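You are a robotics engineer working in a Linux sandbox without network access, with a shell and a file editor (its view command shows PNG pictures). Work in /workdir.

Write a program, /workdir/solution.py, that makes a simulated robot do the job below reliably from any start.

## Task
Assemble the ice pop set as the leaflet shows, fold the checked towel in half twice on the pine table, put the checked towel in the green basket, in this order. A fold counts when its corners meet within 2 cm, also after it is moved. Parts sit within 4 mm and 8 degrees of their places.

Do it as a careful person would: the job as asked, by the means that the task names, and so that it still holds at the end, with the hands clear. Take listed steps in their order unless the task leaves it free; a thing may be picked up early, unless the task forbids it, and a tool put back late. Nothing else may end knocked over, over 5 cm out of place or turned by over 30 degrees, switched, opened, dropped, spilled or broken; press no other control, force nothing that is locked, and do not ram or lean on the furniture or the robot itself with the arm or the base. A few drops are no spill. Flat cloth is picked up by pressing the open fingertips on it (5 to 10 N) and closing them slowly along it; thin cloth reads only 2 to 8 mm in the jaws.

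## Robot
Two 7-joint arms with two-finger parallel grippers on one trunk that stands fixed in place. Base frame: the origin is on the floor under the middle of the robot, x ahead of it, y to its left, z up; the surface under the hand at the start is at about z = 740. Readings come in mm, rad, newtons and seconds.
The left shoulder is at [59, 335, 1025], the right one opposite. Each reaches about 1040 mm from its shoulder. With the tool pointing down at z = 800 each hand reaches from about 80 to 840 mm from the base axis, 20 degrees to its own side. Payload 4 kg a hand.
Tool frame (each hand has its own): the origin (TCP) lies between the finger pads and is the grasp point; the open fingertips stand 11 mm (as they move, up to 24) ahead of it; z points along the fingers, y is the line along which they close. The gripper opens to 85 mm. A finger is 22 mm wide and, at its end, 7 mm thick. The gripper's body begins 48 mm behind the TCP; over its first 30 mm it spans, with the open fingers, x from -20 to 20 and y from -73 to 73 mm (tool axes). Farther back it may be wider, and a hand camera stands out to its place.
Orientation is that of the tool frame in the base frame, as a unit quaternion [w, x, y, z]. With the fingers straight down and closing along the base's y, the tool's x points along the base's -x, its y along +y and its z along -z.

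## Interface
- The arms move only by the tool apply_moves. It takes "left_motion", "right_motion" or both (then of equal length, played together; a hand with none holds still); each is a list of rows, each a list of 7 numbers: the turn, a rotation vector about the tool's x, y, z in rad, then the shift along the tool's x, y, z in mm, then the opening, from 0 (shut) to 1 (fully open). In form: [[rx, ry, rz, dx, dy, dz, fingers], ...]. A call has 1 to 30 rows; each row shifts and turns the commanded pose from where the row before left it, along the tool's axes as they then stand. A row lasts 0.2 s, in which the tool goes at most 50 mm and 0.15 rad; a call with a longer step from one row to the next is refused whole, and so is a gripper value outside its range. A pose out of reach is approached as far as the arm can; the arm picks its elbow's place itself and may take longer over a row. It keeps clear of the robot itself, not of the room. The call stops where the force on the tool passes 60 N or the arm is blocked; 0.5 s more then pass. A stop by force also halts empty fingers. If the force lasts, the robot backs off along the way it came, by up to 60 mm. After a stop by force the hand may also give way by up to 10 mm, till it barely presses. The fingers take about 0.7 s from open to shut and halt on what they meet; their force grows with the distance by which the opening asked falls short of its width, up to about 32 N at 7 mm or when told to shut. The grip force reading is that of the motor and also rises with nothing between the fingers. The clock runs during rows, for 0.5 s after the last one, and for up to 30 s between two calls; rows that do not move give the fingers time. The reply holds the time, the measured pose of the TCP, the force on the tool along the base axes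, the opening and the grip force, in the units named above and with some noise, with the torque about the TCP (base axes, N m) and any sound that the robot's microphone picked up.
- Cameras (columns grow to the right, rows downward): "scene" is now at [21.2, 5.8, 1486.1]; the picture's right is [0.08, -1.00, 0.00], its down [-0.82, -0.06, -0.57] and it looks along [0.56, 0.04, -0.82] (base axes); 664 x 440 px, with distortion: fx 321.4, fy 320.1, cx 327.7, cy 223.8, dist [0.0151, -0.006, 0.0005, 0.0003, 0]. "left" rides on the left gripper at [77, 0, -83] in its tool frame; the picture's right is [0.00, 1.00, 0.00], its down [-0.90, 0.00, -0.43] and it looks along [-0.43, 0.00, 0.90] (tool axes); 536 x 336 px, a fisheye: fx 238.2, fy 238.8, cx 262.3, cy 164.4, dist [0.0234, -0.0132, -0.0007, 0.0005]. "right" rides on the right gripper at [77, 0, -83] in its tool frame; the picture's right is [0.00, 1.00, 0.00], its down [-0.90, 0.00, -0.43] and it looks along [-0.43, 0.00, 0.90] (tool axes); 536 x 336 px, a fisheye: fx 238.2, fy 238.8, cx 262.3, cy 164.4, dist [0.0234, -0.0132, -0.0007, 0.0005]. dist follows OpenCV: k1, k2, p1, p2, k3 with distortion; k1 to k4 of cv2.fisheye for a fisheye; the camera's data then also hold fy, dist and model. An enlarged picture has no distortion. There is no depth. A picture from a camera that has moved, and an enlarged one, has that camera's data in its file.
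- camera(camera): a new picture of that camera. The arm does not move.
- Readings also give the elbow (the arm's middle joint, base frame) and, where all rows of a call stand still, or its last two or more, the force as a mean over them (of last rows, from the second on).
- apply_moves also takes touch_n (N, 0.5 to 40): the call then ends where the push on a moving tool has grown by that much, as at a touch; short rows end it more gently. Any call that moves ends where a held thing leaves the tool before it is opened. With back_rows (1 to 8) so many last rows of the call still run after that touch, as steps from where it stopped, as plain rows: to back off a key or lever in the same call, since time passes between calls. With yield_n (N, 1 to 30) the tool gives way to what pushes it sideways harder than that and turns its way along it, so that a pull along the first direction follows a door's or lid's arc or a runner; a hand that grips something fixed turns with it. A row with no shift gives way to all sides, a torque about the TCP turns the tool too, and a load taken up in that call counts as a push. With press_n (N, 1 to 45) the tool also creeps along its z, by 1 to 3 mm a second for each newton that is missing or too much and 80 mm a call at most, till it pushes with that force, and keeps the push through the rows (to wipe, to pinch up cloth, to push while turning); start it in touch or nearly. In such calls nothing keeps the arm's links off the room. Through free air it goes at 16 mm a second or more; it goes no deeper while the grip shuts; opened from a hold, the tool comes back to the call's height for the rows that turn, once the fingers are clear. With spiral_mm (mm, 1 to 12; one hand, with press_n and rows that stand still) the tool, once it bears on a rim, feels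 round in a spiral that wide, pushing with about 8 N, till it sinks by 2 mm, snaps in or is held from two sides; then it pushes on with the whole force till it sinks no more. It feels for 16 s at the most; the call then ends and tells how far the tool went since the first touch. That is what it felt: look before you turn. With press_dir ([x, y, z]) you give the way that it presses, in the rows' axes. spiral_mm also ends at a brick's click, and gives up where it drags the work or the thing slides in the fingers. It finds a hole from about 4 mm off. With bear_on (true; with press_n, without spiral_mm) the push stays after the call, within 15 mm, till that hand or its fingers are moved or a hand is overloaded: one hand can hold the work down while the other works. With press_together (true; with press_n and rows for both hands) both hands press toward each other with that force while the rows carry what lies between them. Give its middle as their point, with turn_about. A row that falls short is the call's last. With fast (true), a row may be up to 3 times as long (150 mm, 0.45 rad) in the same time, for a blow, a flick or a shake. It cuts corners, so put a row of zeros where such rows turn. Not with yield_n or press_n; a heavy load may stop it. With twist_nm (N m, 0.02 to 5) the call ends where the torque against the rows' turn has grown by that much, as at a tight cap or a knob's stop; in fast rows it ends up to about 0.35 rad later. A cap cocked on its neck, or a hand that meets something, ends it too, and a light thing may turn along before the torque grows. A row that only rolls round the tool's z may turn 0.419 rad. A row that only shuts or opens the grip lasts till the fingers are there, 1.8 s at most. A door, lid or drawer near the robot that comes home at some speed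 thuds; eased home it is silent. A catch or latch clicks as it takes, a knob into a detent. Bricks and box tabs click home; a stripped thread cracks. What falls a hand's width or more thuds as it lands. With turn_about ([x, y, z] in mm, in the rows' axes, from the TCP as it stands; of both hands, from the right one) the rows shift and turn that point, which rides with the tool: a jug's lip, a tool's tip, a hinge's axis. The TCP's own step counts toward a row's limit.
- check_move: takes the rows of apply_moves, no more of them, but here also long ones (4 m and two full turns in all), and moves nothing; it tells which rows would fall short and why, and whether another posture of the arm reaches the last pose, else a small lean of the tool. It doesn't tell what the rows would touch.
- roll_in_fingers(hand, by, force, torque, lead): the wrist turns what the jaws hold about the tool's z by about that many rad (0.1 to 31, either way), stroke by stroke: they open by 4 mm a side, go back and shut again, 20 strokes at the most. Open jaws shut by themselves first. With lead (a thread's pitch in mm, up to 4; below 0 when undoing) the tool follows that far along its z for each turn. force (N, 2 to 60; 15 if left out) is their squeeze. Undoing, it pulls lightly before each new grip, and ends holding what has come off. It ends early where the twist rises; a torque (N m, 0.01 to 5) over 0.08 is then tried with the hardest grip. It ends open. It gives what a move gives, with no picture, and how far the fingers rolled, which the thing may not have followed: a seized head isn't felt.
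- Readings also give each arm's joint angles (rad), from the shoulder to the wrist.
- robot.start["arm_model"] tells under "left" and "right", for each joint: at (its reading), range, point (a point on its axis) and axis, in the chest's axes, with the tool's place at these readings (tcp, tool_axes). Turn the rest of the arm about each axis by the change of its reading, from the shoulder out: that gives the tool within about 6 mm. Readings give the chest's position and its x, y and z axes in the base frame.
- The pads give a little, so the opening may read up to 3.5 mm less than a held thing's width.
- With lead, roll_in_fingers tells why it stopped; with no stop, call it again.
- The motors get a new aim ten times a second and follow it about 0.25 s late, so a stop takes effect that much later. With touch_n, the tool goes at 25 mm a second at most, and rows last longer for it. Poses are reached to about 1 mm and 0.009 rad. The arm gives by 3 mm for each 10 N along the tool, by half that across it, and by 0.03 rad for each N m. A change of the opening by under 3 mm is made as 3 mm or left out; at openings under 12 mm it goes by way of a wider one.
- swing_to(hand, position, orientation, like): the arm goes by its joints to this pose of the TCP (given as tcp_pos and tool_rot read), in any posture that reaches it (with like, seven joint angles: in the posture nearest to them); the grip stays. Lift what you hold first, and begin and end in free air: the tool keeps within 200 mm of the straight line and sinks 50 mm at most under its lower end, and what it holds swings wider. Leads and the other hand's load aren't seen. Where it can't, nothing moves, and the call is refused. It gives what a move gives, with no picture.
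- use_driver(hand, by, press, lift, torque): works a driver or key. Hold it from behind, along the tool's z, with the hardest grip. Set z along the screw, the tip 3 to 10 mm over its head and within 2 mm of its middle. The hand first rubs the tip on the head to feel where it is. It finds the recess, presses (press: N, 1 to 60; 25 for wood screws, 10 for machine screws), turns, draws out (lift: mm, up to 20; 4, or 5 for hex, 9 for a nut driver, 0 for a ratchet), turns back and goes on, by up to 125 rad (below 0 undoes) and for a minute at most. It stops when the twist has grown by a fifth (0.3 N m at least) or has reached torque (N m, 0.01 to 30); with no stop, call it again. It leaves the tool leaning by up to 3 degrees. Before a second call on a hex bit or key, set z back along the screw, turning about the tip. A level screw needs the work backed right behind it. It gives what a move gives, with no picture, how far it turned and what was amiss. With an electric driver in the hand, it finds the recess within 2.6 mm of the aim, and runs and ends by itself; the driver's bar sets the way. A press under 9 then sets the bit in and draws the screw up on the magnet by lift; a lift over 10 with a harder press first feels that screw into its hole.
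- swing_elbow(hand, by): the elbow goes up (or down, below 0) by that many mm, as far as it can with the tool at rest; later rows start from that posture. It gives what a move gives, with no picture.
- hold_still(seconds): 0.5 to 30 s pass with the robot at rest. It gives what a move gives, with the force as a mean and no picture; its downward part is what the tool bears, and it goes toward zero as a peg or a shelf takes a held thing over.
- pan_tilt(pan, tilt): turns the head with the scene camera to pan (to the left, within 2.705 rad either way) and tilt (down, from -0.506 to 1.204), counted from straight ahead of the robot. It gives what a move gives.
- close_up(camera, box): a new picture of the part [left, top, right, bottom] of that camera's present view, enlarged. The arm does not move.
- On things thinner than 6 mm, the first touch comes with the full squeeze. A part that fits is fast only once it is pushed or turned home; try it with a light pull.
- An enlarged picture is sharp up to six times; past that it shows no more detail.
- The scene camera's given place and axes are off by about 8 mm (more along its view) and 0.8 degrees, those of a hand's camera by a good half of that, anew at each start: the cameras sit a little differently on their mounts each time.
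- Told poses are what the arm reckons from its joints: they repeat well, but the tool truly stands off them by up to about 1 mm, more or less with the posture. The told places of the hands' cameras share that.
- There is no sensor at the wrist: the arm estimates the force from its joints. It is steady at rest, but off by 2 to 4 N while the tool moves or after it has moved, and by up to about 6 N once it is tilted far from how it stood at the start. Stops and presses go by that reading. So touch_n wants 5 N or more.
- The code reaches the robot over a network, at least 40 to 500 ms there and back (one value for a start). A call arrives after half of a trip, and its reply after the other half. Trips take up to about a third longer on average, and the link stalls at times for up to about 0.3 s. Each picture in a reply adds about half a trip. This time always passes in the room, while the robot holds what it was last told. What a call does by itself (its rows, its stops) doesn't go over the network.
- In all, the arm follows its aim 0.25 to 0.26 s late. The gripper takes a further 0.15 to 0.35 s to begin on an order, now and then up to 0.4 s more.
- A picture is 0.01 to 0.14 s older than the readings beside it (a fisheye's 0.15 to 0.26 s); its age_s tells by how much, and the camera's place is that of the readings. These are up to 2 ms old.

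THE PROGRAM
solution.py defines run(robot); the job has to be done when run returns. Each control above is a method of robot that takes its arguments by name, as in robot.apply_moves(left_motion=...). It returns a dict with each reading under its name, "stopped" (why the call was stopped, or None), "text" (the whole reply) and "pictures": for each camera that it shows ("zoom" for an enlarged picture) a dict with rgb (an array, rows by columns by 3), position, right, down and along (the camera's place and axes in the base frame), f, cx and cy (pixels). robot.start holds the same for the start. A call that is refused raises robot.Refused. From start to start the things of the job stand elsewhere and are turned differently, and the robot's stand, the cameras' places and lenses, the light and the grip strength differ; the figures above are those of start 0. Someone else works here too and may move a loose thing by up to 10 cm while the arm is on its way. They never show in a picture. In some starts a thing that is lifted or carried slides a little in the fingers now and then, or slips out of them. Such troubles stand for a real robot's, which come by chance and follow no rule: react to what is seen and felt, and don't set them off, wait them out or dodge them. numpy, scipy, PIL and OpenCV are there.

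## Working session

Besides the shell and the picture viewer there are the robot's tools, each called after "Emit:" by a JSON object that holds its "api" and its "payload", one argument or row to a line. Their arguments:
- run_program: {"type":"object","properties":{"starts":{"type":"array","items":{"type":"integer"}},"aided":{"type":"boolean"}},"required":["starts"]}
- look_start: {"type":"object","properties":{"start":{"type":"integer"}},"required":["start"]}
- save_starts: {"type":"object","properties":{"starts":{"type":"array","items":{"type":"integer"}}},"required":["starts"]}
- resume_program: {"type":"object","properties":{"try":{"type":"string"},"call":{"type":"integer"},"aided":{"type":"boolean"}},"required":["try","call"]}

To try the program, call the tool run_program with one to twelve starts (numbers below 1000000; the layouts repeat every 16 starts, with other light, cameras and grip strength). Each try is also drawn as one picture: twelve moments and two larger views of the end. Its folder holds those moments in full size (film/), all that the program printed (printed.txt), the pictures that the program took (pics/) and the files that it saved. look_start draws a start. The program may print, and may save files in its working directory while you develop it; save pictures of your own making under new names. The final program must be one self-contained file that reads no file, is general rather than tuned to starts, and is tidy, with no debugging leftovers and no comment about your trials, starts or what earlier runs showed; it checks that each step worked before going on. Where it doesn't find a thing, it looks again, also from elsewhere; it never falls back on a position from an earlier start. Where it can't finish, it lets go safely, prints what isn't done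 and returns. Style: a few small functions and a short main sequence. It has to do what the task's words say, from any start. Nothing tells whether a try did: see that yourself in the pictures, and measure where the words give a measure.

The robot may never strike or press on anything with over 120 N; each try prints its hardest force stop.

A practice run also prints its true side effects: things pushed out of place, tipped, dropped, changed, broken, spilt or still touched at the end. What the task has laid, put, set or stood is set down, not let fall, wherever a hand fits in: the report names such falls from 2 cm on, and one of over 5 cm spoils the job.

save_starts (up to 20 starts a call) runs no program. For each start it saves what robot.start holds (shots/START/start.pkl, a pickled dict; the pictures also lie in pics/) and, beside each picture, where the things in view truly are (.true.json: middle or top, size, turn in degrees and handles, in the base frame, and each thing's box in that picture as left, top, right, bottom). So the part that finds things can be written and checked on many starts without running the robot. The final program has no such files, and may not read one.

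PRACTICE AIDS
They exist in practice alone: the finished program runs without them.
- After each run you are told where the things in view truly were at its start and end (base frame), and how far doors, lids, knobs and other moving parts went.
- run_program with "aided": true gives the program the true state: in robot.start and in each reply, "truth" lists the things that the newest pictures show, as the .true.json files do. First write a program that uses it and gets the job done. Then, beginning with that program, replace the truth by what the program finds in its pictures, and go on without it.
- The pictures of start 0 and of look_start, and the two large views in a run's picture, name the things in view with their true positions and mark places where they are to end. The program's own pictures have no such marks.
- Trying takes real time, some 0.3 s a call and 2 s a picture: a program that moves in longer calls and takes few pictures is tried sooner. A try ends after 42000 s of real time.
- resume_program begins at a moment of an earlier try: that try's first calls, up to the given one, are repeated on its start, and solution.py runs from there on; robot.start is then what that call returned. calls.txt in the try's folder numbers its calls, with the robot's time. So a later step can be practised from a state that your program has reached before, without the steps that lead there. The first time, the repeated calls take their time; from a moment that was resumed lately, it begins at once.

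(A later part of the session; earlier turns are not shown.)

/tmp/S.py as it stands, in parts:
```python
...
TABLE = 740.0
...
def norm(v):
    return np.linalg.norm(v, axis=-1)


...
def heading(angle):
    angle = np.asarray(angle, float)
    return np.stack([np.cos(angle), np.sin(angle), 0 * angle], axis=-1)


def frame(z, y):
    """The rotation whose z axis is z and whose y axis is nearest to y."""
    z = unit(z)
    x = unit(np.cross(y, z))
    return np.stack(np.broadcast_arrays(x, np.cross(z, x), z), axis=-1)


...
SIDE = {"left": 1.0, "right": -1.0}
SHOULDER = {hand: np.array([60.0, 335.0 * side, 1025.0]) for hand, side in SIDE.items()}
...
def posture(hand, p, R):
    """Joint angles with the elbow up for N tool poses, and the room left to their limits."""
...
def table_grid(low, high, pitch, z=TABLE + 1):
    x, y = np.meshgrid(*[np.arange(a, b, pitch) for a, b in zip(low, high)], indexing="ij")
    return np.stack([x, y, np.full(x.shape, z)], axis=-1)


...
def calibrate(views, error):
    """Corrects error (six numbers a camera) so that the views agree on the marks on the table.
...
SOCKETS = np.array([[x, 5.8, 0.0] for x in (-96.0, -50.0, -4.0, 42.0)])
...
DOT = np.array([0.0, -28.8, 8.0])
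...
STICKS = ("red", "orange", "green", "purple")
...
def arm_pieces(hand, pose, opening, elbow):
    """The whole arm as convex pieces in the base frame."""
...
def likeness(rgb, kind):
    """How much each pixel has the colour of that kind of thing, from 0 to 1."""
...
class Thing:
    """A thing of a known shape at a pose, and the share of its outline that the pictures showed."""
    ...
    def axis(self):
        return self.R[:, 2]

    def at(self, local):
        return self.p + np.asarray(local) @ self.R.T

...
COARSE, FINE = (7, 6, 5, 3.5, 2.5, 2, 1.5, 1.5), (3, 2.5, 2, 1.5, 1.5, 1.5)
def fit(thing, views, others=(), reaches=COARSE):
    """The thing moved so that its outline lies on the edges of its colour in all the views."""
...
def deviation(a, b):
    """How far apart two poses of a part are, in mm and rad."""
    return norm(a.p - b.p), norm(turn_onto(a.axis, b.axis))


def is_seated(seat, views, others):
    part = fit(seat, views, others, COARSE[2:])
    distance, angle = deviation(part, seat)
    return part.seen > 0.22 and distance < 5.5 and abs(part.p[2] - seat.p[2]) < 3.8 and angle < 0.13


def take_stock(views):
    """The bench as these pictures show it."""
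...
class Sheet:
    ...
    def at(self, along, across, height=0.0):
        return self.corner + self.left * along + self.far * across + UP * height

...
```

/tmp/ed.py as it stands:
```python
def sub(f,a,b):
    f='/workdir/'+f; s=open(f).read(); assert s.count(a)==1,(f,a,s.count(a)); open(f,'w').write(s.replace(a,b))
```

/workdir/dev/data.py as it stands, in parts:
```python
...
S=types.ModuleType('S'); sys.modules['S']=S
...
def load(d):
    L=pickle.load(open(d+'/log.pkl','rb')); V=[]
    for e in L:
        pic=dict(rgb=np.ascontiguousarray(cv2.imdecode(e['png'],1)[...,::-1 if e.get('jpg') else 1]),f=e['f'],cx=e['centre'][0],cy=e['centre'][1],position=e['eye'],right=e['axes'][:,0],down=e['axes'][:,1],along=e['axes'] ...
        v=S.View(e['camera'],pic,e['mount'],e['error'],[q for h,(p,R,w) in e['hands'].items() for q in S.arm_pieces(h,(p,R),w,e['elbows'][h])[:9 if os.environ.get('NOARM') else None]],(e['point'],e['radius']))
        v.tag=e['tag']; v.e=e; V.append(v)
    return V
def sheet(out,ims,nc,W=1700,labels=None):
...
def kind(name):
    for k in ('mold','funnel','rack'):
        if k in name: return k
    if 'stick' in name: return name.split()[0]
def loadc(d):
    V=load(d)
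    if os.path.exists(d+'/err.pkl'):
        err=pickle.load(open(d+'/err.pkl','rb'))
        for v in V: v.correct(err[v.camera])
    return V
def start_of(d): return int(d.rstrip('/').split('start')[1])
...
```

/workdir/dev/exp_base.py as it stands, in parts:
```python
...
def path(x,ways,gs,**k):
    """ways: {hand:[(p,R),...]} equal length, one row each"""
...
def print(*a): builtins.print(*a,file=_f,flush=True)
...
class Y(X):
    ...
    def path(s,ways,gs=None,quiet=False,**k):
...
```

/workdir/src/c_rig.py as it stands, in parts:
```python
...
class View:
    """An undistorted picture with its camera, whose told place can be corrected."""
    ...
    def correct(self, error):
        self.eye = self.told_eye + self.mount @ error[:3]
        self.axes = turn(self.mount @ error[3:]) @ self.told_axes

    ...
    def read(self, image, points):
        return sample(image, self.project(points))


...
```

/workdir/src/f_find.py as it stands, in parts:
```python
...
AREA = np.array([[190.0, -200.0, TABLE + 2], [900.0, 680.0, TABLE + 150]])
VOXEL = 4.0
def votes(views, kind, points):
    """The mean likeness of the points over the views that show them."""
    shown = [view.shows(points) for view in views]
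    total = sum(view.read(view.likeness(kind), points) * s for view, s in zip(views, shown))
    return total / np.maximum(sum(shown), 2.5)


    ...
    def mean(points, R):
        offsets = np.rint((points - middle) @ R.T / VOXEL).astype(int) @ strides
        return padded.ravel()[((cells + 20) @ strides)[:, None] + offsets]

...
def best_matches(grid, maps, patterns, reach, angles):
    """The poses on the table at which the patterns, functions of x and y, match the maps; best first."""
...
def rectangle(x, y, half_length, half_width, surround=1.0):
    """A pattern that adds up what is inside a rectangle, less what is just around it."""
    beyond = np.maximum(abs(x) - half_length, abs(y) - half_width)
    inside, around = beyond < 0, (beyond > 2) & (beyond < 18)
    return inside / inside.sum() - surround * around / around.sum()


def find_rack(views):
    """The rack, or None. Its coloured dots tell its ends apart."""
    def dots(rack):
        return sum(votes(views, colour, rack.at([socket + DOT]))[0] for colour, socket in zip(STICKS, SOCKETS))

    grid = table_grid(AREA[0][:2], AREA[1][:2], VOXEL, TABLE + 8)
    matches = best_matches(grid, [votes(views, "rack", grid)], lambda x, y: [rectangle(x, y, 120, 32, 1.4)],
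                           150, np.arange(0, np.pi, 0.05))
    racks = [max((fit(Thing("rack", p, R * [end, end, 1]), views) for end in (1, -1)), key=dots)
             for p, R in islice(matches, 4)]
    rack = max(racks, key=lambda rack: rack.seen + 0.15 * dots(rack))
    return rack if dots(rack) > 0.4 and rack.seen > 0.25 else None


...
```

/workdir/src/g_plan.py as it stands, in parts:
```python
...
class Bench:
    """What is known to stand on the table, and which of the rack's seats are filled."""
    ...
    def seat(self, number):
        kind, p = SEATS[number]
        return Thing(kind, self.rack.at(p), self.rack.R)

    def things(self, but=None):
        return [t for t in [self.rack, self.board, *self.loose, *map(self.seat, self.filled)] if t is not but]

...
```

```bash
cd /workdir && cat >> dev/data.py <<'EOF'

def loadraw(d,cal=True):
    """views of a run without hooks; assembly phase only is labelled right"""
    V=[]; C=S.frame([-0.43,0,0.9],[-0.9,0,-0.43]); hands={}
    for n,f in enumerate(sorted(glob.glob(d+'/pics/*_zoom.json'),key=lambda f:int(os.path.basename(f).split('_')[0]))):
        j=json.load(open(f)); j['rgb']=np.ascontiguousarray(cv2.imread(f[:-4]+'png')[...,::-1])
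        cam='scene' if j['position'][2]>1400 else 'right' if 1<=n<=5 or (n>12 and j['position'][1]<-300) else 'left'
        A=np.column_stack([j[k] for k in('right','down','along')]); mount=np.eye(3)
        if cam!='scene':
            mount=A@C.T; hands[cam]=(np.array(j['position'])-mount@S.CAMERA_ON_HAND,mount)
        arms=[]
        for h,pose in hands.items():
            q=S.posture(h,*pose)[0][0]; el=S.SHOULDER[h]+S.UPPER_ARM*(S.heading(-S.SIDE[h]*q[0])*np.sin(q[1])+S.UP*np.cos(q[1]))
            arms+=S.arm_pieces(h,pose,85.,el)
        v=S.View(cam,j,mount,np.zeros(6),arms,None); v.n=int(os.path.basename(f).split('_')[0]); V.append(v)
    if cal:
        if not os.path.exists(d+'/err.pkl'):
            err={}; print('cal',S.calibrate(V[1:14],err)); pickle.dump(err,open(d+'/err.pkl','wb'))
        err=pickle.load(open(d+'/err.pkl','rb'))
        for v in V: v.correct(err[v.camera])
    return V
def surveys(V):
    """index of the first view of each survey"""
    c=''.join(v.camera[0] for v in V); return [k for k in range(len(c)) if c[k:k+6]=='llslll' and all(v.eye[2]>1100 for v in V[k:k+6])]
def desc(t):
    return 'None' if t is None else f"{t.kind[:3]} {t.p[0]:.0f},{t.p[1]:.0f},{t.p[2]:.0f} t{np.degrees(np.arccos(np.clip(t.axis[2],-1,1))):.0f} s{t.seen*100:.0f}"
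EOF
cat > dev/t_raw.py <<'EOF'
import sys; sys.path.insert(0,'/workdir/dev')
from data import *
d=sys.argv[1]; V=loadraw(d); K=surveys(V); print(''.join(v.camera[0] for v in V)); print(K)
for k in [K[int(a)] for a in sys.argv[2:]]:
    try:
        b=S.take_stock(V[k:k+6]); print(k,desc(b.rack),b.filled,[desc(t) for t in b.loose],len(b.clutter))
    except S.Mishap as e: print(k,e)
EOF
(python3 dev/t_raw.py runs/019_start112 0 1 2 > /tmp/a.txt 2>&1 &  python3 dev/t_raw.py runs/019_start115 0 1 2 > /tmp/b.txt 2>&1; wait); cat /tmp/a.txt /tmp/b.txt
```

```text
cal 0.2735513202628572
lrrrrrsllslllllrslrslrslrslrslrslrslrslrsllsllllrslrslrslrsllslllllslllllslllllslllllslllllslllllslllllslllllslllllslllllslllllslllllslll
[7, 41, 59, 65, 71, 77, 83, 89, 95, 101, 107, 113, 119, 125, 131]
7 rac 348,329,740 t0 s78 [] ['red 598,383,785 t1 s80', 'ora 619,505,785 t2 s65', 'gre 642,215,784 t0 s84', 'pur 404,510,785 t2 s68', 'fun 485,279,776 t1 s64', 'mol 571,192,756 t90 s89', 'mol 440,380,792 t0 s86', 'mol 565,310,792 t0 s83', 'mol 541,522,782 t38 s63'] 9921
41 rac 348,330,740 t0 s59 [3, 2] ['red 599,383,784 t1 s80', 'ora 619,504,785 t1 s68', 'gre 642,215,784 t1 s84', 'pur 404,509,785 t2 s66', 'fun 524,263,775 t0 s60', 'mol 571,192,756 t90 s88', 'mol 392,318,760 t87 s79'] 10372
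59 rac 348,330,740 t0 s53 [3, 2, 1] ['red 598,383,785 t1 s80', 'ora 618,504,785 t1 s67', 'gre 642,215,785 t1 s83', 'pur 404,509,785 t2 s70', 'fun 524,263,776 t1 s60', 'mol 392,315,760 t93 s80'] 8817
cal 0.24651061600372987
lrrrrrsllslllllrslrslrslrslrslrslrslrslrslrslrslrslrslrslrslrslrslrslrslrslrslrslrslrslrslrslrslrslrslrslrslrslrslrslrslrsllslllllslllllslllllslllllslllllslllllslllllslllllslllllslllllslllllslllllslllllslll
[7, 122, 128, 134, 140, 146, 152, 158, 164, 170, 176, 182, 188, 194, 200]
7 rac 262,205,740 t0 s60 [] ['red 385,234,770 t89 s77', 'ora 584,325,785 t1 s71', 'gre 497,217,771 t90 s78', 'pur 577,138,785 t1 s73', 'fun 371,304,775 t2 s70', 'mol 460,288,792 t0 s77', 'mol 377,27,781 t1 s77', 'mol 610,233,782 t1 s76', 'mol 356,365,782 t0 s73'] 14265
122 the rack was not seen
128 the rack was not seen
```

```bash
cd /workdir && cat > dev/t_r2.py <<'EOF'
import sys; sys.path.insert(0,'/workdir/dev')
from data import *
from itertools import islice
d=sys.argv[1]; V=loadraw(d); K=surveys(V)
for k in [K[int(a)] for a in sys.argv[2:]]:
    views=V[k:k+6]
    def dots(rack): return sum(S.votes(views, colour, rack.at([socket + S.DOT]))[0] for colour, socket in zip(S.STICKS, S.SOCKETS))
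    grid = S.table_grid(S.AREA[0][:2], S.AREA[1][:2], S.VOXEL, S.TABLE + 8)
    vm=S.votes(views, "rack", grid)
    matches = S.best_matches(grid, [vm], lambda x, y: [S.rectangle(x, y, 120, 32, 1.4)],150, np.arange(0, np.pi, 0.05))
    for p,R in islice(matches,4):
        print(k,p,[(desc(r),round(dots(r),2)) for r in (S.fit(S.Thing("rack", p, R * [end, end, 1]), views) for end in (1, -1))])
    sheet('m.png',[v.rgb for v in views]+[vm[::-1,::-1]],4)
EOF
python3 dev/t_r2.py runs/019_start123 0 -1; cp pics/m.png pics/m2.png; python3 dev/t_r2.py runs/019_start115 0 1
```

```text
cal 0.22870369926463927
7 [278. 320. 740.] [('rac 275,321,740 t0 s47', np.float64(0.0)), ('rac 276,320,740 t0 s67', np.float64(1.38))]
7 [710. 188. 740.] [('rac 714,189,740 t0 s41', np.float64(0.0)), ('rac 714,192,740 t0 s42', np.float64(0.0))]
7 [190. 228. 740.] [('rac 180,237,740 t0 s31', np.float64(0.0)), ('rac 180,237,740 t0 s30', np.float64(0.0))]
7 [318.  92. 740.] [('rac 312,91,740 t0 s23', np.float64(0.06)), ('rac 312,89,740 t0 s24', np.float64(0.3))]
209 [278. 356. 740.] [('rac 275,356,740 t0 s30', np.float64(0.17)), ('rac 275,356,740 t0 s32', np.float64(0.25))]
209 [710. 176. 740.] [('rac 715,180,740 t0 s41', np.float64(0.17)), ('rac 715,176,740 t0 s39', np.float64(0.0))]
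209 [418.  92. 740.] [('rac 419,93,740 t0 s19', np.float64(0.01)), ('rac 420,92,740 t0 s18', np.float64(0.11))]
209 [318.  92. 740.] [('rac 311,91,740 t0 s24', np.float64(0.02)), ('rac 312,89,740 t0 s22', np.float64(0.43))]
7 [262. 208. 740.] [('rac 264,206,740 t0 s49', np.float64(0.0)), ('rac 262,205,740 t0 s60', np.float64(1.64))]
7 [718. 132. 740.] [('rac 723,134,740 t0 s37', np.float64(0.35)), ('rac 723,130,740 t0 s37', np.float64(0.0))]
7 [190. 116. 740.] [('rac 186,119,740 t0 s15', np.float64(0.0)), ('rac 192,118,740 t0 s10', np.float64(0.0))]
7 [194. 116. 740.] [('rac 191,119,740 t0 s13', np.float64(0.0)), ('rac 193,118,740 t0 s10', np.float64(0.0))]
122 [266. 248. 740.] [('rac 264,248,740 t0 s29', np.float64(0.17)), ('rac 264,249,740 t0 s32', np.float64(0.01))]
122 [718. 140. 740.] [('rac 722,142,740 t0 s42', np.float64(0.39)), ('rac 722,140,740 t0 s40', np.float64(0.0))]
122 [422. -24. 740.] [('rac 423,-25,740 t0 s19', np.float64(0.2)), ('rac 422,-28,740 t0 s21', np.float64(0.18))]
122 [318. -24. 740.] [('rac 315,-27,740 t0 s29', np.float64(0.03)), ('rac 315,-27,740 t0 s29', np.float64(0.17))]
```

View /workdir/pics/m.png

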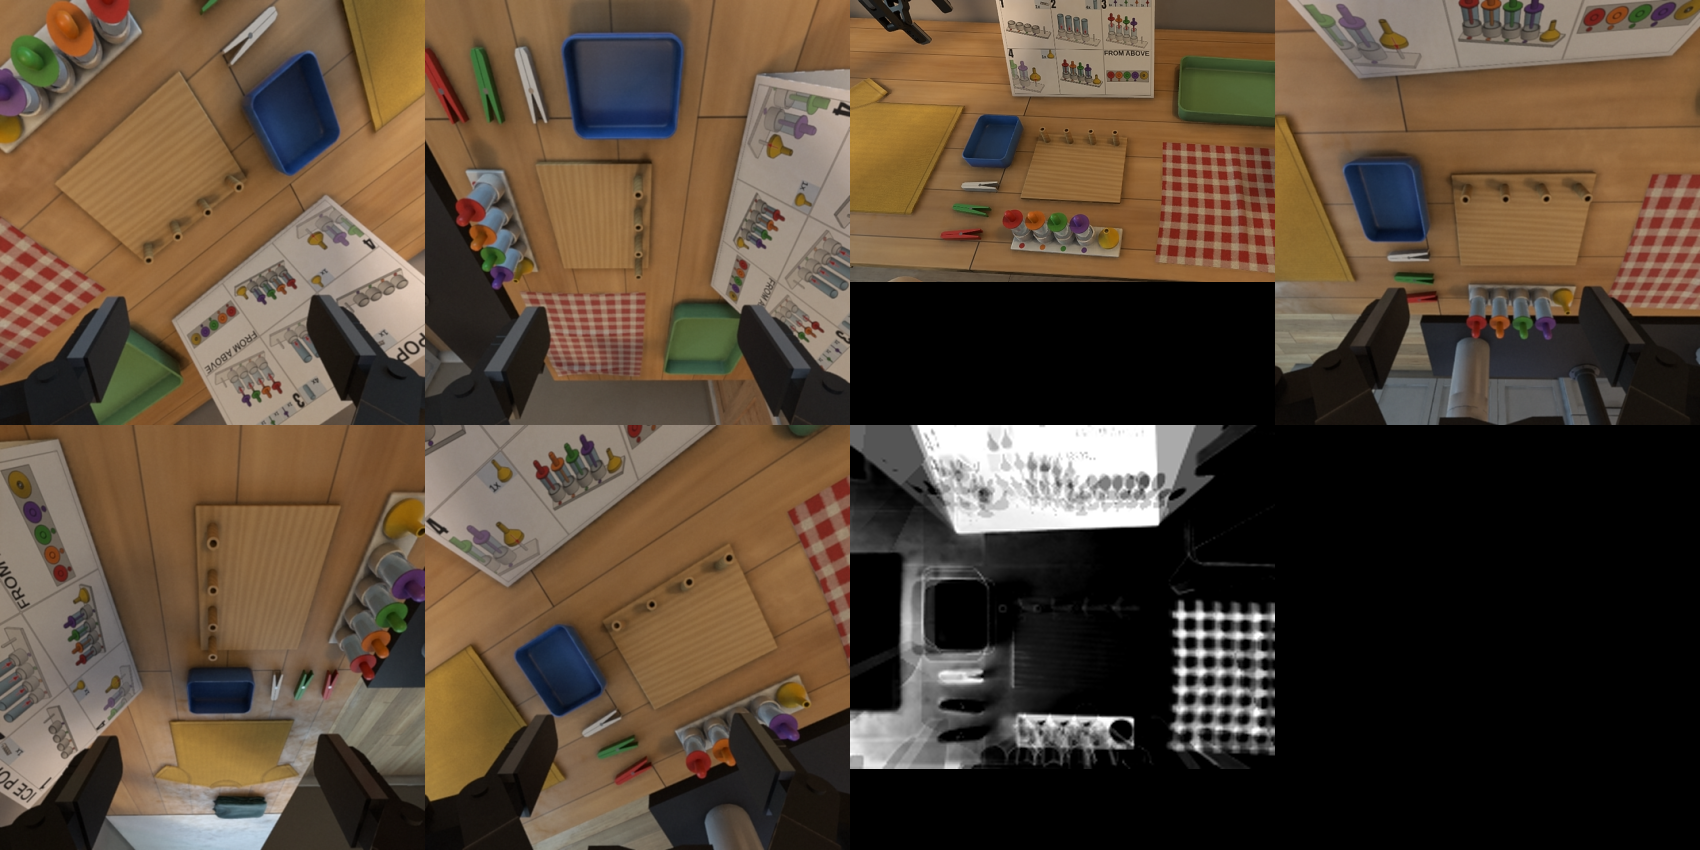

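```bash
cd /workdir && cat > dev/t_r3.py <<'EOF'
import sys; sys.path.insert(0,'/workdir/dev')
from data import *
d=sys.argv[1]; V=loadraw(d); K=surveys(V); print(K, len(V))
back=int(sys.argv[2]); ims=[];lab=[]
for k in [K[int(a)] for a in sys.argv[3:]]:
    for j in range(k-back,k): ims.append(V[j].rgb); lab.append(j)
sheet('m.png',ims,max(back,6),labels=lab)
EOF
python3 dev/t_r3.py runs/019_start114 3 1 2 3 4 5 6 7 8
```

```text
cal 0.23725792202882984
[7, 122, 137, 155, 161, 173, 185, 197, 233] 266
```

View /workdir/pics/m.png

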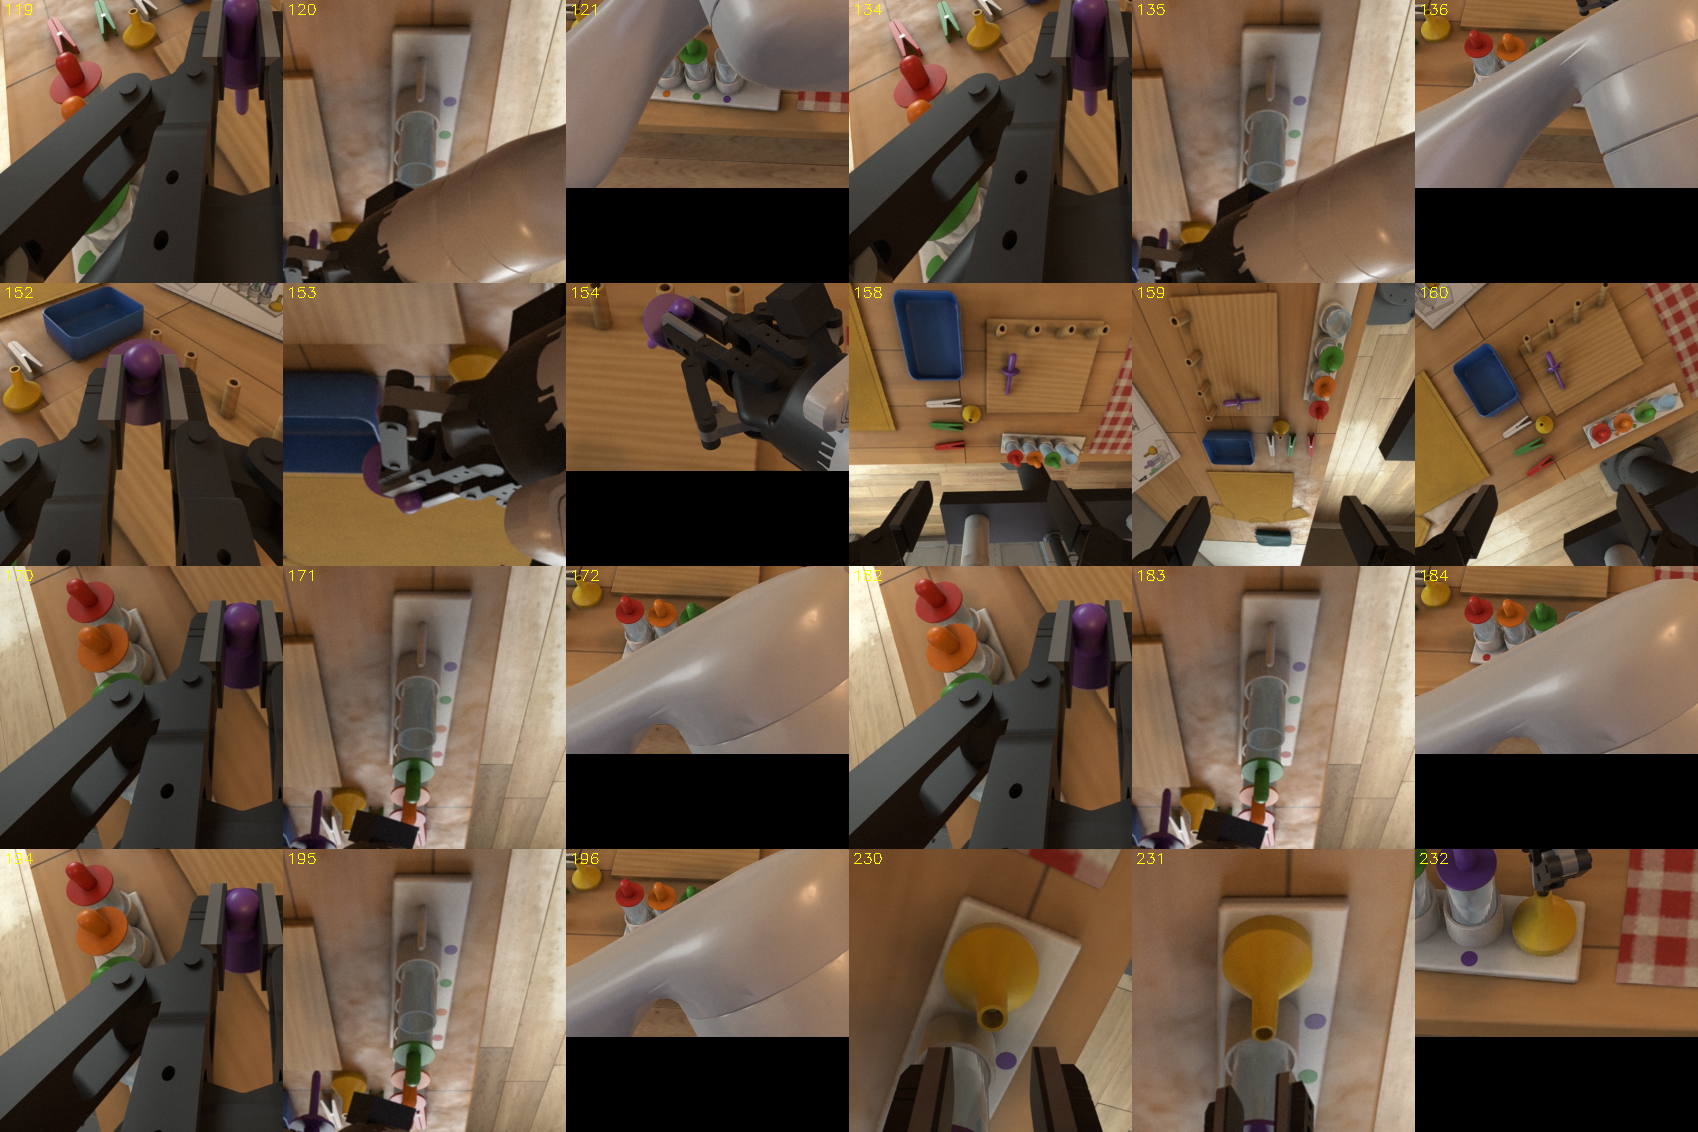

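```bash
cd /workdir && cat > dev/mk_sv.py <<'EOF'
"""cache all surveys (views + true rack) of the raw run and the logged runs"""
import sys; sys.path.insert(0,'/workdir/dev')
from data import *
END={112:(349,328,-87),113:(307,302,-87),114:(408,127,-93),115:(265,208,-91),116:(361,260,-74),117:(312,307,-96),118:(306,283,-89),119:(326,302,-89),120:(378,357,-85),121:(297,289,-93),122:(363,214,-85),123:(274,321,-94)}
def all_surveys(part=0,parts=1):
    D=sorted(glob.glob('/workdir/runs/019_*'))+sorted(glob.glob('/workdir/runs/018_*'))+sorted(glob.glob('/workdir/runs/02[0-9]_*'))
    for d in D[part::parts]:
        if os.path.exists(d+'/log.pkl'):
            V=loadc(d)
            for k in surveys(V):
                T=[t for v in V[:k+6] for t in v.e['truth'] or [] if 'rack' in t['name']]
                yield d,k,V[k:k+6],np.array(T[-1]['centre'][:2])
        elif start_of(d) in END:
            V=loadraw(d); K=surveys(V)
            for k in K[:2]+K[2::4]+K[-1:]*(len(K)>2): yield d,k,V[k:k+6],np.array(END[start_of(d)][:2])
EOF
cat > dev/t_r4.py <<'EOF'
import sys; sys.path.insert(0,'/workdir/dev')
from mk_sv import *
for d,k,views,true in all_surveys(int(sys.argv[1]),2):
    S.DBG=[]
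    r=S.find_rack(views)
    print(d[-12:],k,desc(r),'' if r is None else f'err {S.norm(r.p[:2]-true):.1f}',S.DBG,flush=True)
EOF
python3 - <<'EOF'
import sys; sys.path.insert(0,'/tmp')
from ed import sub
sub('src/f_find.py','''    def dots(rack):
        return sum(votes(views, colour, rack.at([socket + DOT]))[0] for colour, socket in zip(STICKS, SOCKETS))

    grid = table_grid(AREA[0][:2], AREA[1][:2], VOXEL, TABLE + 8)
    matches = best_matches(grid, [votes(views, "rack", grid)], lambda x, y: [rectangle(x, y, 120, 32, 1.4)],
                           150, np.arange(0, np.pi, 0.05))
''','''    def dots(rack):
        shown = [[view.read(view.likeness(colour), rack.at(socket + DOT)) for view in views]
                 for colour, socket in zip(STICKS, SOCKETS)]
        return np.sort(shown)[:, -2:].mean()

    grid = table_grid(AREA[0][:2] - [40, 0], AREA[1][:2], VOXEL, TABLE + 8)
    plate = np.minimum(sum(votes(views, kind, grid) for kind in ("rack", "mold", "funnel")), 1)
    matches = best_matches(grid, [plate], lambda x, y: [rectangle(x, y, 120, 32, 1.4)], 150, np.arange(0, np.pi, 0.05))
''')
sub('src/f_find.py','''    rack = max(racks, key=lambda rack: rack.seen + 0.15 * dots(rack))
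    return rack if dots(rack) > 0.4 and rack.seen > 0.25 else None
''','''    rack = max(racks, key=lambda rack: rack.seen + 0.5 * dots(rack))
    DBG.extend((round(r.seen*100), round(float(dots(r))*100)) for r in racks)
    return rack if dots(rack) > 0.3 and rack.seen > 0.25 else None
''')
EOF
(python3 dev/t_r4.py 0 > /tmp/a.txt 2>&1 &  python3 dev/t_r4.py 1 > /tmp/b.txt 2>&1; wait); cat /tmp/a.txt /tmp/b.txt | grep -v "^cal" | sed 's/_start/_/; s/, /,/g'
```

```text
019_112 7 rac 348,329,740 t0 s78 err 1.6 [(78,91),(10,0),(10,0),(46,0)]
019_112 41 rac 348,330,740 t0 s59 err 2.2 [(59,100),(10,0),(4,1),(46,0)]
019_112 59 rac 348,330,740 t0 s53 err 2.0 [(53,88),(10,0),(44,12),(20,16)]
019_112 83 rac 348,329,740 t0 s55 err 2.0 [(55,100),(19,9),(46,0),(22,26)]
019_112 107 rac 348,330,740 t0 s54 err 2.2 [(54,88),(10,2),(43,7),(20,16)]
019_112 131 rac 348,330,740 t0 s54 err 2.3 [(54,90),(11,0),(46,0),(22,26)]
019_112 131 rac 348,330,740 t0 s54 err 2.3 [(54,90),(11,0),(46,0),(22,26)]
019_114 7 rac 407,127,740 t0 s75 err 1.5 [(75,100),(20,1),(28,0),(21,19)]
019_114 122 rac 408,129,740 t0 s57 err 1.8 [(57,100),(33,0),(18,1),(28,8)]
019_114 137 rac 407,129,740 t0 s58 err 2.1 [(58,100),(34,0),(18,1),(24,12)]
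019_114 185 rac 408,129,740 t0 s58 err 1.8 [(58,100),(33,0),(18,0),(28,11)]
019_114 233 rac 409,128,740 t0 s59 err 1.5 [(59,100),(33,0),(33,6),(24,16)]
019_116 7 rac 359,258,740 t0 s72 err 3.1 [(72,98),(21,0),(20,6),(19,17)]
019_116 53 rac 360,259,740 t0 s54 err 1.7 [(54,97),(21,0),(23,7),(24,9)]
019_116 140 rac 360,261,740 t0 s57 err 1.2 [(57,100),(20,0),(20,8),(20,5)]
019_116 140 rac 360,261,740 t0 s57 err 1.2 [(57,100),(20,0),(20,8),(20,5)]
019_118 7 rac 307,282,740 t0 s67 err 1.3 [(67,97),(41,0),(10,0),(6,0)]
019_118 140 rac 306,283,740 t0 s41 err 0.5 [(41,88),(42,0),(0,0),(12,3)]
019_120 7 rac 378,359,740 t0 s72 err 1.8 [(72,100),(10,4),(7,12),(30,24)]
019_120 122 rac 377,359,740 t0 s51 err 1.9 [(51,100),(22,2),(25,10),(23,25)]
019_122 7 rac 362,214,740 t0 s80 err 0.7 [(80,94),(16,2),(21,16),(7,13)]
019_122 89 rac 362,214,740 t0 s60 err 1.1 [(60,94),(23,7),(21,8),(21,5)]
019_122 140 rac 363,216,740 t0 s55 err 2.2 [(55,95),(16,0),(13,10),(17,3)]
019_122 146 rac 363,215,740 t0 s55 err 1.5 [(55,99),(24,12),(18,8),(17,6)]
018_100 7 rac 358,260,740 t0 s72 err 3.1 [(72,100),(27,0),(21,6),(39,0)]
018_100 122 rac 359,262,740 t0 s52 err 2.5 [(52,100),(27,0),(22,3),(24,6)]
018_104 7 rac 378,358,740 t0 s68 err 1.6 [(68,100),(11,5),(19,25),(24,21)]
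018_104 122 rac 377,358,740 t0 s48 err 1.7 [(48,100),(21,28),(22,20),(40,0)]
018_108 7 rac 304,300,740 t0 s68 err 3.0 [(68,93),(44,12),(12,5),(17,16)]
018_108 122 rac 304,302,740 t0 s52 err 2.8 [(52,75),(44,12),(17,24),(18,27)]
018_110 7 rac 381,341,740 t0 s74 err 1.1 [(74,100),(22,3),(31,3),(26,0)]
018_110 77 rac 382,342,740 t0 s53 err 0.3 [(53,100),(34,0),(46,2),(22,1)]
018_110 140 rac 383,344,740 t0 s52 err 0.6 [(52,100),(33,3),(47,0),(20,1)]
/018_96 7 rac 349,327,740 t0 s66 err 1.3 [(66,89),(1,0),(10,0),(12,3)]
/018_96 122 rac 348,326,740 t0 s51 err 1.0 [(51,92),(1,1),(1,0),(11,0)]
/018_98 7 rac 403,127,740 t0 s75 err 2.8 [(75,98),(28,0),(36,0),(18,28)]
/018_98 104 rac 403,128,740 t0 s55 err 2.0 [(55,97),(47,0),(26,0),(25,8)]
/018_98 143 rac 403,128,740 t0 s50 err 3.2 [(50,97),(47,0),(23,9),(23,0)]
019_113 7 rac 306,305,740 t0 s76 err 2.8 [(76,90),(39,7),(4,0),(17,7)]
019_113 122 rac 307,304,740 t0 s55 err 2.4 [(55,87),(16,5),(43,12),(27,18)]
019_115 7 rac 262,205,740 t0 s60 err 3.6 [(60,98),(18,4),(20,23),(15,13)]
019_115 122 rac 263,211,740 t0 s45 err 3.3 [(45,87),(21,11),(19,23),(29,10)]
019_115 128 rac 263,210,740 t0 s43 err 2.8 [(43,83),(20,11),(16,10),(26,9)]
019_115 152 rac 263,210,740 t0 s46 err 3.0 [(46,100),(22,2),(27,11),(21,23)]
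019_115 176 rac 263,210,740 t0 s45 err 3.1 [(45,87),(20,9),(16,11),(25,9)]
019_115 200 rac 264,210,740 t0 s44 err 2.9 [(44,93),(22,3),(29,9),(21,23)]
019_115 200 rac 264,210,740 t0 s44 err 2.9 [(44,93),(22,3),(29,9),(21,23)]
019_117 7 rac 313,306,740 t0 s69 err 1.1 [(69,92),(3,0),(3,0),(24,0)]
019_117 131 rac 310,308,740 t0 s46 err 2.3 [(46,86),(2,0),(18,3),(21,0)]
019_119 7 rac 323,301,740 t0 s72 err 2.9 [(72,94),(42,0),(8,0),(24,0)]
019_119 131 rac 324,303,740 t0 s51 err 2.4 [(51,87),(42,0),(16,11),(18,19)]
019_121 7 rac 296,290,740 t0 s73 err 1.3 [(73,91),(20,11),(41,0),(7,0)]
019_121 116 rac 296,290,740 t0 s54 err 1.8 [(54,62),(21,17),(25,7),(44,3)]
019_121 167 rac 296,290,740 t0 s49 err 1.6 [(49,91),(21,12),(25,7),(40,12)]
019_121 167 rac 296,290,740 t0 s49 err 1.6 [(49,91),(21,12),(25,7),(40,12)]
019_123 7 rac 276,320,740 t0 s67 err 1.7 [(67,80),(16,0),(24,21),(13,6)]
019_123 62 rac 275,320,740 t0 s49 err 1.0 [(49,50),(20,17),(23,29),(17,0)]
019_123 137 rac 273,322,740 t0 s45 err 1.7 [(45,67),(16,12),(21,9),(24,20)]
019_123 161 rac 273,322,740 t0 s46 err 1.4 [(46,75),(20,14),(23,30),(18,0)]
019_123 185 rac 273,322,740 t0 s44 err 1.6 [(44,79),(17,11),(20,12),(24,20)]
019_123 209 rac 273,322,740 t0 s47 err 1.6 [(47,69),(20,16),(22,30),(17,0)]
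019_123 209 rac 273,322,740 t0 s47 err 1.6 [(47,69),(20,16),(22,30),(17,0)]
018_103 7 rac 325,302,740 t0 s67 err 1.6 [(67,98),(44,1),(8,3),(16,18)]
018_103 131 rac 326,303,740 t0 s46 err 1.9 [(46,88),(46,1),(21,19),(12,7)]
018_106 7 rac 363,214,740 t0 s83 err 1.8 [(83,100),(16,3),(42,9),(8,9)]
018_106 122 rac 364,214,740 t0 s58 err 2.3 [(58,100),(26,10),(16,1),(23,6)]
018_109 7 rac 317,228,740 t0 s73 err 2.1 [(73,100),(31,13),(20,21),(9,4)]
018_109 80 rac 319,229,740 t0 s55 err 1.6 [(55,100),(21,17),(33,12),(46,8)]
018_109 125 rac 319,228,740 t0 s57 err 1.4 [(57,100),(22,12),(34,12),(37,12)]
018_109 158 rac 318,228,740 t0 s57 err 1.7 [(57,100),(23,16),(30,12),(37,0)]
018_109 176 rac 319,229,740 t0 s55 err 1.7 [(55,100),(23,20),(32,12),(46,12)]
018_109 194 rac 319,229,740 t0 s55 err 1.4 [(55,100),(21,17),(27,2),(34,3)]
018_109 212 rac 319,229,740 t0 s56 err 1.5 [(56,100),(22,22),(32,12),(43,0)]
018_109 230 rac 318,229,740 t0 s57 err 1.8 [(57,100),(24,15),(33,12),(40,12)]
018_109 272 rac 319,229,740 t0 s51 err 1.5 [(51,100),(23,17),(29,12),(37,0)]
018_111 7 rac 413,253,740 t0 s79 err 0.8 [(79,99),(44,0),(25,1),(33,0)]
018_111 89 rac 413,254,740 t0 s61 err 1.3 [(61,94),(43,0),(23,3),(21,2)]
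018_111 140 rac 414,255,740 t0 s54 err 1.5 [(54,99),(42,1),(23,7),(21,10)]
/018_97 7 rac 305,303,740 t0 s76 err 2.2 [(76,80),(20,9),(43,12),(30,12)]
/018_97 122 rac 305,305,740 t0 s54 err 1.2 [(54,75),(20,11),(26,18),(43,12)]
/018_99 7 rac 264,206,740 t0 s63 err 3.5 [(63,96),(18,7),(12,12),(12,1)]
/018_99 62 rac 265,208,740 t0 s45 err 3.7 [(45,64),(13,11),(32,24),(22,20)]
/018_99 128 rac 265,208,740 t0 s39 err 1.7 [(39,87),(15,9),(13,1),(29,26)]
```

```bash
cd /workdir && python3 - <<'EOF'
import sys; sys.path.insert(0,'/tmp')
from ed import sub
sub('src/f_find.py','''    DBG.extend((round(r.seen*100), round(float(dots(r))*100)) for r in racks)
    return rack if dots(rack) > 0.3 and''','''    return rack if dots(rack) > 0.35 and''')
EOF
cat > dev/t_r5.py <<'EOF'
import sys; sys.path.insert(0,'/workdir/dev')
from mk_sv import *
seen=set()
for d,k,views,true in all_surveys(int(sys.argv[1]),2):
    if k==7 or (d,k) in seen: continue
    seen.add((d,k))
    b=S.Bench(S.find_rack(views),None,None,[],[]); out=[]
    th=lambda:[t for t in b.things() if t]
    for n in reversed(range(9)):
        if n<4 and n+4 in b.filled: b.filled.append(n); continue
        s=b.seat(n); p=S.fit(s,views,th(),S.COARSE[2:]); ok=S.is_seated(s,views,th()); dv=S.deviation(p,s)
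        if ok: b.filled.append(n)
        if p.seen>.12: out.append(f"{n}{'+' if ok else '-'}s{p.seen*100:.0f}d{dv[0]:.0f}z{p.p[2]-s.p[2]:.0f}a{dv[1]*100:.0f}")
    print(d[-3:],k,len(b.filled),' '.join(out),flush=True)
EOF
(python3 dev/t_r5.py 0 > /tmp/a.txt 2>&1 &  python3 dev/t_r5.py 1 > /tmp/b.txt 2>&1; wait); cat /tmp/a.txt /tmp/b.txt
```

```text
112 41 2 3+s50d2z1a2 2+s48d2z1a1
112 59 3 3+s57d2z2a1 2+s46d4z2a8 1+s53d2z2a1
112 83 3 3+s48d2z2a3 2+s44d3z1a3 1+s53d2z1a3
112 107 3 3+s55d2z1a2 2+s42d4z2a9 1+s54d2z1a2
112 131 3 3+s51d2z2a2 2+s46d2z1a1 1+s54d2z1a3
114 122 7 6+s52d4z-3a2 5+s49d2z-2a7 4+s56d3z-3a9 3+s60d2z-2a11
114 137 7 6+s53d4z-3a3 5+s47d2z-0a2 4+s54d4z-3a5 3+s61d2z-1a5
114 185 7 6+s56d4z-4a3 5+s53d3z-3a5 4+s58d4z-4a8 3+s58d2z-1a7
114 233 9 8+s50d4z-2a2 7+s55d5z-4a3 6+s57d5z-4a3 5+s48d2z-0a5 4+s60d4z-3a5
116 53 3 3+s49d2z0a4 2+s44d4z0a7 1+s45d3z0a4
116 140 9 8+s65d3z-1a4 7+s57d2z-1a3 6+s58d2z-1a2 5+s50d1z-1a3 4+s50d1z-0a3
118 140 9 8+s79d2z0a1 7+s56d2z-1a2 6+s60d1z-0a1 5+s56d2z1a3 4+s60d2z-0a2
120 122 9 8+s70d1z1a3 7+s64d1z-1a4 6+s68d1z-1a2 5+s65d0z0a1 4+s64d1z-1a1
122 89 6 7+s56d2z-1a2 6+s72d2z-1a2 1+s52d3z1a1 0+s57d1z1a1
122 140 9 8+s60d2z-1a2 7+s47d1z-0a4 6+s62d2z-1a4 5+s56d2z-1a3 4+s62d2z-1a3
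122 146 9 8+s66d2z-1a4 7+s56d2z-1a4 6+s68d2z-1a2 5+s63d3z-1a3 4+s70d2z-1a2
100 122 9 8+s69d2z2a4 7+s68d1z1a1 6+s71d1z1a2 5+s61d2z2a2 4+s61d2z2a1
104 122 9 8+s74d2z-0a1 7+s67d3z-2a3 6+s72d3z-2a1 5+s66d2z-0a1 4+s68d3z-1a0
108 122 9 8+s68d1z1a3 7+s56d1z0a4 6+s60d1z0a2 5+s56d2z1a1 4+s59d1z0a1
110 77 5 7+s62d1z-0a3 2+s52d2z1a0 1+s50d2z1a2 0+s64d2z1a2
110 140 9 8+s73d2z1a1 7+s60d1z-1a2 6+s71d1z-0a1 5+s61d2z1a4 4+s63d2z-0a3
t96 122 9 8+s64d1z-1a2 7+s57d2z-2a4 6+s62d2z-2a4 5+s57d2z-1a1 4+s61d2z-2a1
t98 104 7 6+s68d2z1a1 5+s60d3z2a5 4+s73d2z1a1 3+s55d2z2a3
t98 143 9 8+s51d3z-0a4 7+s60d2z0a1 6+s64d2z1a1 5+s50d2z1a6 4+s66d2z1a4
113 122 9 8+s63d1z0a5 7+s54d1z-1a2 6+s58d1z-0a2 5+s53d2z1a2 4+s53d1z0a3
115 122 9 8+s58d2z1a3 7+s53d1z1a3 6+s55d2z1a5 5+s45d3z1a6 4+s48d2z1a8
115 128 9 8+s64d2z1a5 7+s50d2z2a5 6+s54d2z2a1 5+s50d3z2a4 4+s49d2z2a5
115 152 9 8+s61d4z3a1 7+s55d2z2a7 6+s55d2z1a6 5+s47d3z2a5 4+s49d2z1a4
115 176 9 8+s65d3z2a3 7+s52d2z2a6 6+s54d2z2a4 5+s50d3z2a5 4+s51d3z2a7
115 200 9 8+s59d2z1a2 7+s53d2z2a3 6+s53d2z1a6 5+s45d4z2a7 4+s49d3z2a7
117 131 9 8+s58d1z1a10 7+s49d1z0a3 6+s52d1z1a7 5+s49d2z1a2 4+s56d1z0a4
119 131 9 8+s70d1z0a3 7+s56d0z-0a2 6+s62d1z-0a2 5+s57d2z1a2 4+s58d1z-0a2
121 116 6 5+s47d2z0a3 4+s56d1z-0a1 3+s57d2z1a2 2+s50d2z1a5
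121 167 9 8+s72d1z-0a2 7+s54d0z0a5 6+s60d1z-0a2 5+s48d3z1a7 4+s56d1z-0a2
123 62 4 3+s59d1z-0a1 2+s58d2z-0a1 1+s61d1z-0a4 0+s73d1z-0a4
123 137 9 8+s70d2z0a3 7+s55d1z-0a3 6+s54d2z-1a4 5+s54d1z-0a4 4+s59d3z-1a2
123 161 9 8+s75d2z1a2 7+s56d1z-1a3 6+s60d2z-1a2 5+s57d2z-0a4 4+s61d2z-1a1
123 185 9 8+s72d2z0a1 7+s55d2z-0a3 6+s53d1z-1a2 5+s53d1z0a5 4+s57d3z-1a3
123 209 9 8+s75d2z0a2 7+s55d1z-0a3 6+s56d2z-1a2 5+s56d2z-0a3 4+s61d2z-1a1
103 131 9 8+s71d1z1a2 7+s61d1z-1a2 6+s62d2z-1a1 5+s61d1z0a2 4+s63d1z-0a1
106 122 9 8+s64d2z-2a2 7+s58d2z-1a3 6+s63d2z-2a3 5+s56d2z0a5 4+s60d1z-0a3
109 80 5 4+s59d3z1a1 3+s53d2z1a2 2+s49d2z1a2 1+s59d2z2a4
109 125 7 7+s48d1z0a2 6+s52d1z0a3 4+s53d2z1a0 1+s55d3z2a2
109 158 7 7+s55d1z0a1 6+s54d2z1a1 4+s57d2z1a1 1+s42d5z3a11
109 176 7 7+s45d1z0a2 6+s51d1z0a4 4+s54d2z1a1 1+s53d3z1a4
109 194 7 7+s54d1z0a2 6+s54d1z0a5 4+s53d2z1a4 1+s54d3z1a6
109 212 7 7+s53d1z0a1 6+s52d1z0a2 4+s57d2z1a0 1+s46d2z2a3
109 230 7 7+s49d1z0a2 6+s53d2z0a4 4+s57d3z1a1 1+s53d3z2a4
109 272 9 8+s57d1z-1a3 7+s53d1z0a0 6+s53d2z1a1 5+s51d2z2a2 4+s54d2z2a2
111 89 6 7+s67d2z-1a0 6+s73d1z-1a1 1+s45d2z0a4 0+s63d2z0a3
111 140 9 8+s62d2z-2a5 7+s58d2z-1a2 6+s70d1z-1a1 5+s57d2z-2a2 4+s68d2z-1a1
t97 122 9 8+s62d1z-0a4 7+s55d2z0a5 6+s56d2z-0a3 5+s48d2z1a1 4+s55d2z-0a4
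t99 62 4 3+s58d1z1a3 2+s55d2z1a6 1+s52d3z1a5 0+s66d3z1a2
t99 128 9 8+s68d1z0a6 7+s53d2z1a7 6+s54d1z1a1 5+s52d2z1a2 4+s52d2z1a2
```

```bash
cd /workdir && cat > /tmp/x.py <<'EOF'
import sys; sys.path.insert(0,'/workdir/dev')
from data import *
ims=[];lab=[]
for s,k,back in ((121,116,9),(123,62,9)):
    V=loadraw(f'runs/019_start{s}')
    for j in range(k-back,k): ims.append(V[j].rgb); lab.append(f'{s} {j}')
sheet('m.png',ims,6,labels=lab)
EOF
python3 /tmp/x.py; grep -h "measure" runs/018_*/out.txt | awk '{print $4,$7}' | sort | awk '{k=$1; sub("s","",$2); a[k]=a[k]" "$2} END{for(k in a) print k,a[k]}' | cut -c1-330; python3 dev/t_raw.py runs/019_start114 4 | tail -1;  python3 dev/t_raw.py runs/019_start114 3 | tail -1; python3 dev/t_raw.py runs/019_start122 1 2 | tail -3
```

```text
gre  47 61 61 61 62 64 65 66 70 70 71 71 71 71 73 73 74 74 74 74 76 77 78 78
red  44 5 53 58 61 63 65 66 66 67 68 68 70 70 72 73 73 74 75 75 76 76 76 78 85
l  953.4] 954.6]
in  left left
fun  50 54 55 56 56 58 59 60 60 61 61 62 63 64 64 66 66 66 67 68 70 71 71 71
r  -339.6 -341.1 -341.2 -388.5 -389.6 -390.3 -390.9 -391.4 -437.2 -437.3 -442.1 -442.3 -442.8 -487.8 -487.8 -488.4 -488.5 -488.5 -488.9 -489.1 -539.3 -540.1 -540.2
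mol  42 43 45 47 47 47 48 48 49 49 49 50 51 51 51 52 52 52 52 53 53 53 53 54 54 54 55 55 55 56 56 56 57 57 57 57 57 58 58 58 59 59 59 60 60 60 60 61 61 62 62 62 62 62 63 63 63 64 64 64 64 64 65 65 65 65 65 66 66 66 66 66 67 67 68 68 68 68 68 68 69 69 69 70 70 71 72 72 72 73 73 74 74 75 75 76 79
pur  60 62 62 62 64 64 64 65 65 65 66 66 67 69 69 71 72 72 72 73 74 74 75 76 76 77 80 83
ora  1 1 10 11 12 21 40 44 47 49 49 5 50 51 51 52 52 52 52 53 53 53 53 54 55 55 55 56 58 59 59 59 6 6 60 61 62 63 64 66 66 67 67 67 68 69 69 69 7 70 70 70 71 71 72 73 73 73 73 75 78 78 79 79 79 79 8 9 9
161 rac 408,129,740 t0 s59 [6, 5, 4, 3, 2, 1, 0] ['pur 594,239,763 t73 s74', 'fun 503,329,764 t2 s64'] 5842
155 rac 408,129,740 t0 s62 [5, 4, 3, 1, 0] ['gre 414,129,814 t1 s62', 'pur 594,239,763 t73 s75', 'fun 502,330,763 t1 s64'] 7668
[7, 89, 140, 146]
89 rac 362,214,740 t0 s60 [7, 6, 3, 2, 1, 0] ['red 651,100,783 t1 s71', 'ora 486,291,771 t115 s78', 'fun 572,162,774 t2 s67'] 12854
140 rac 363,216,740 t0 s55 [8, 7, 6, 5, 4, 3, 2, 1, 0] [] 12516
```

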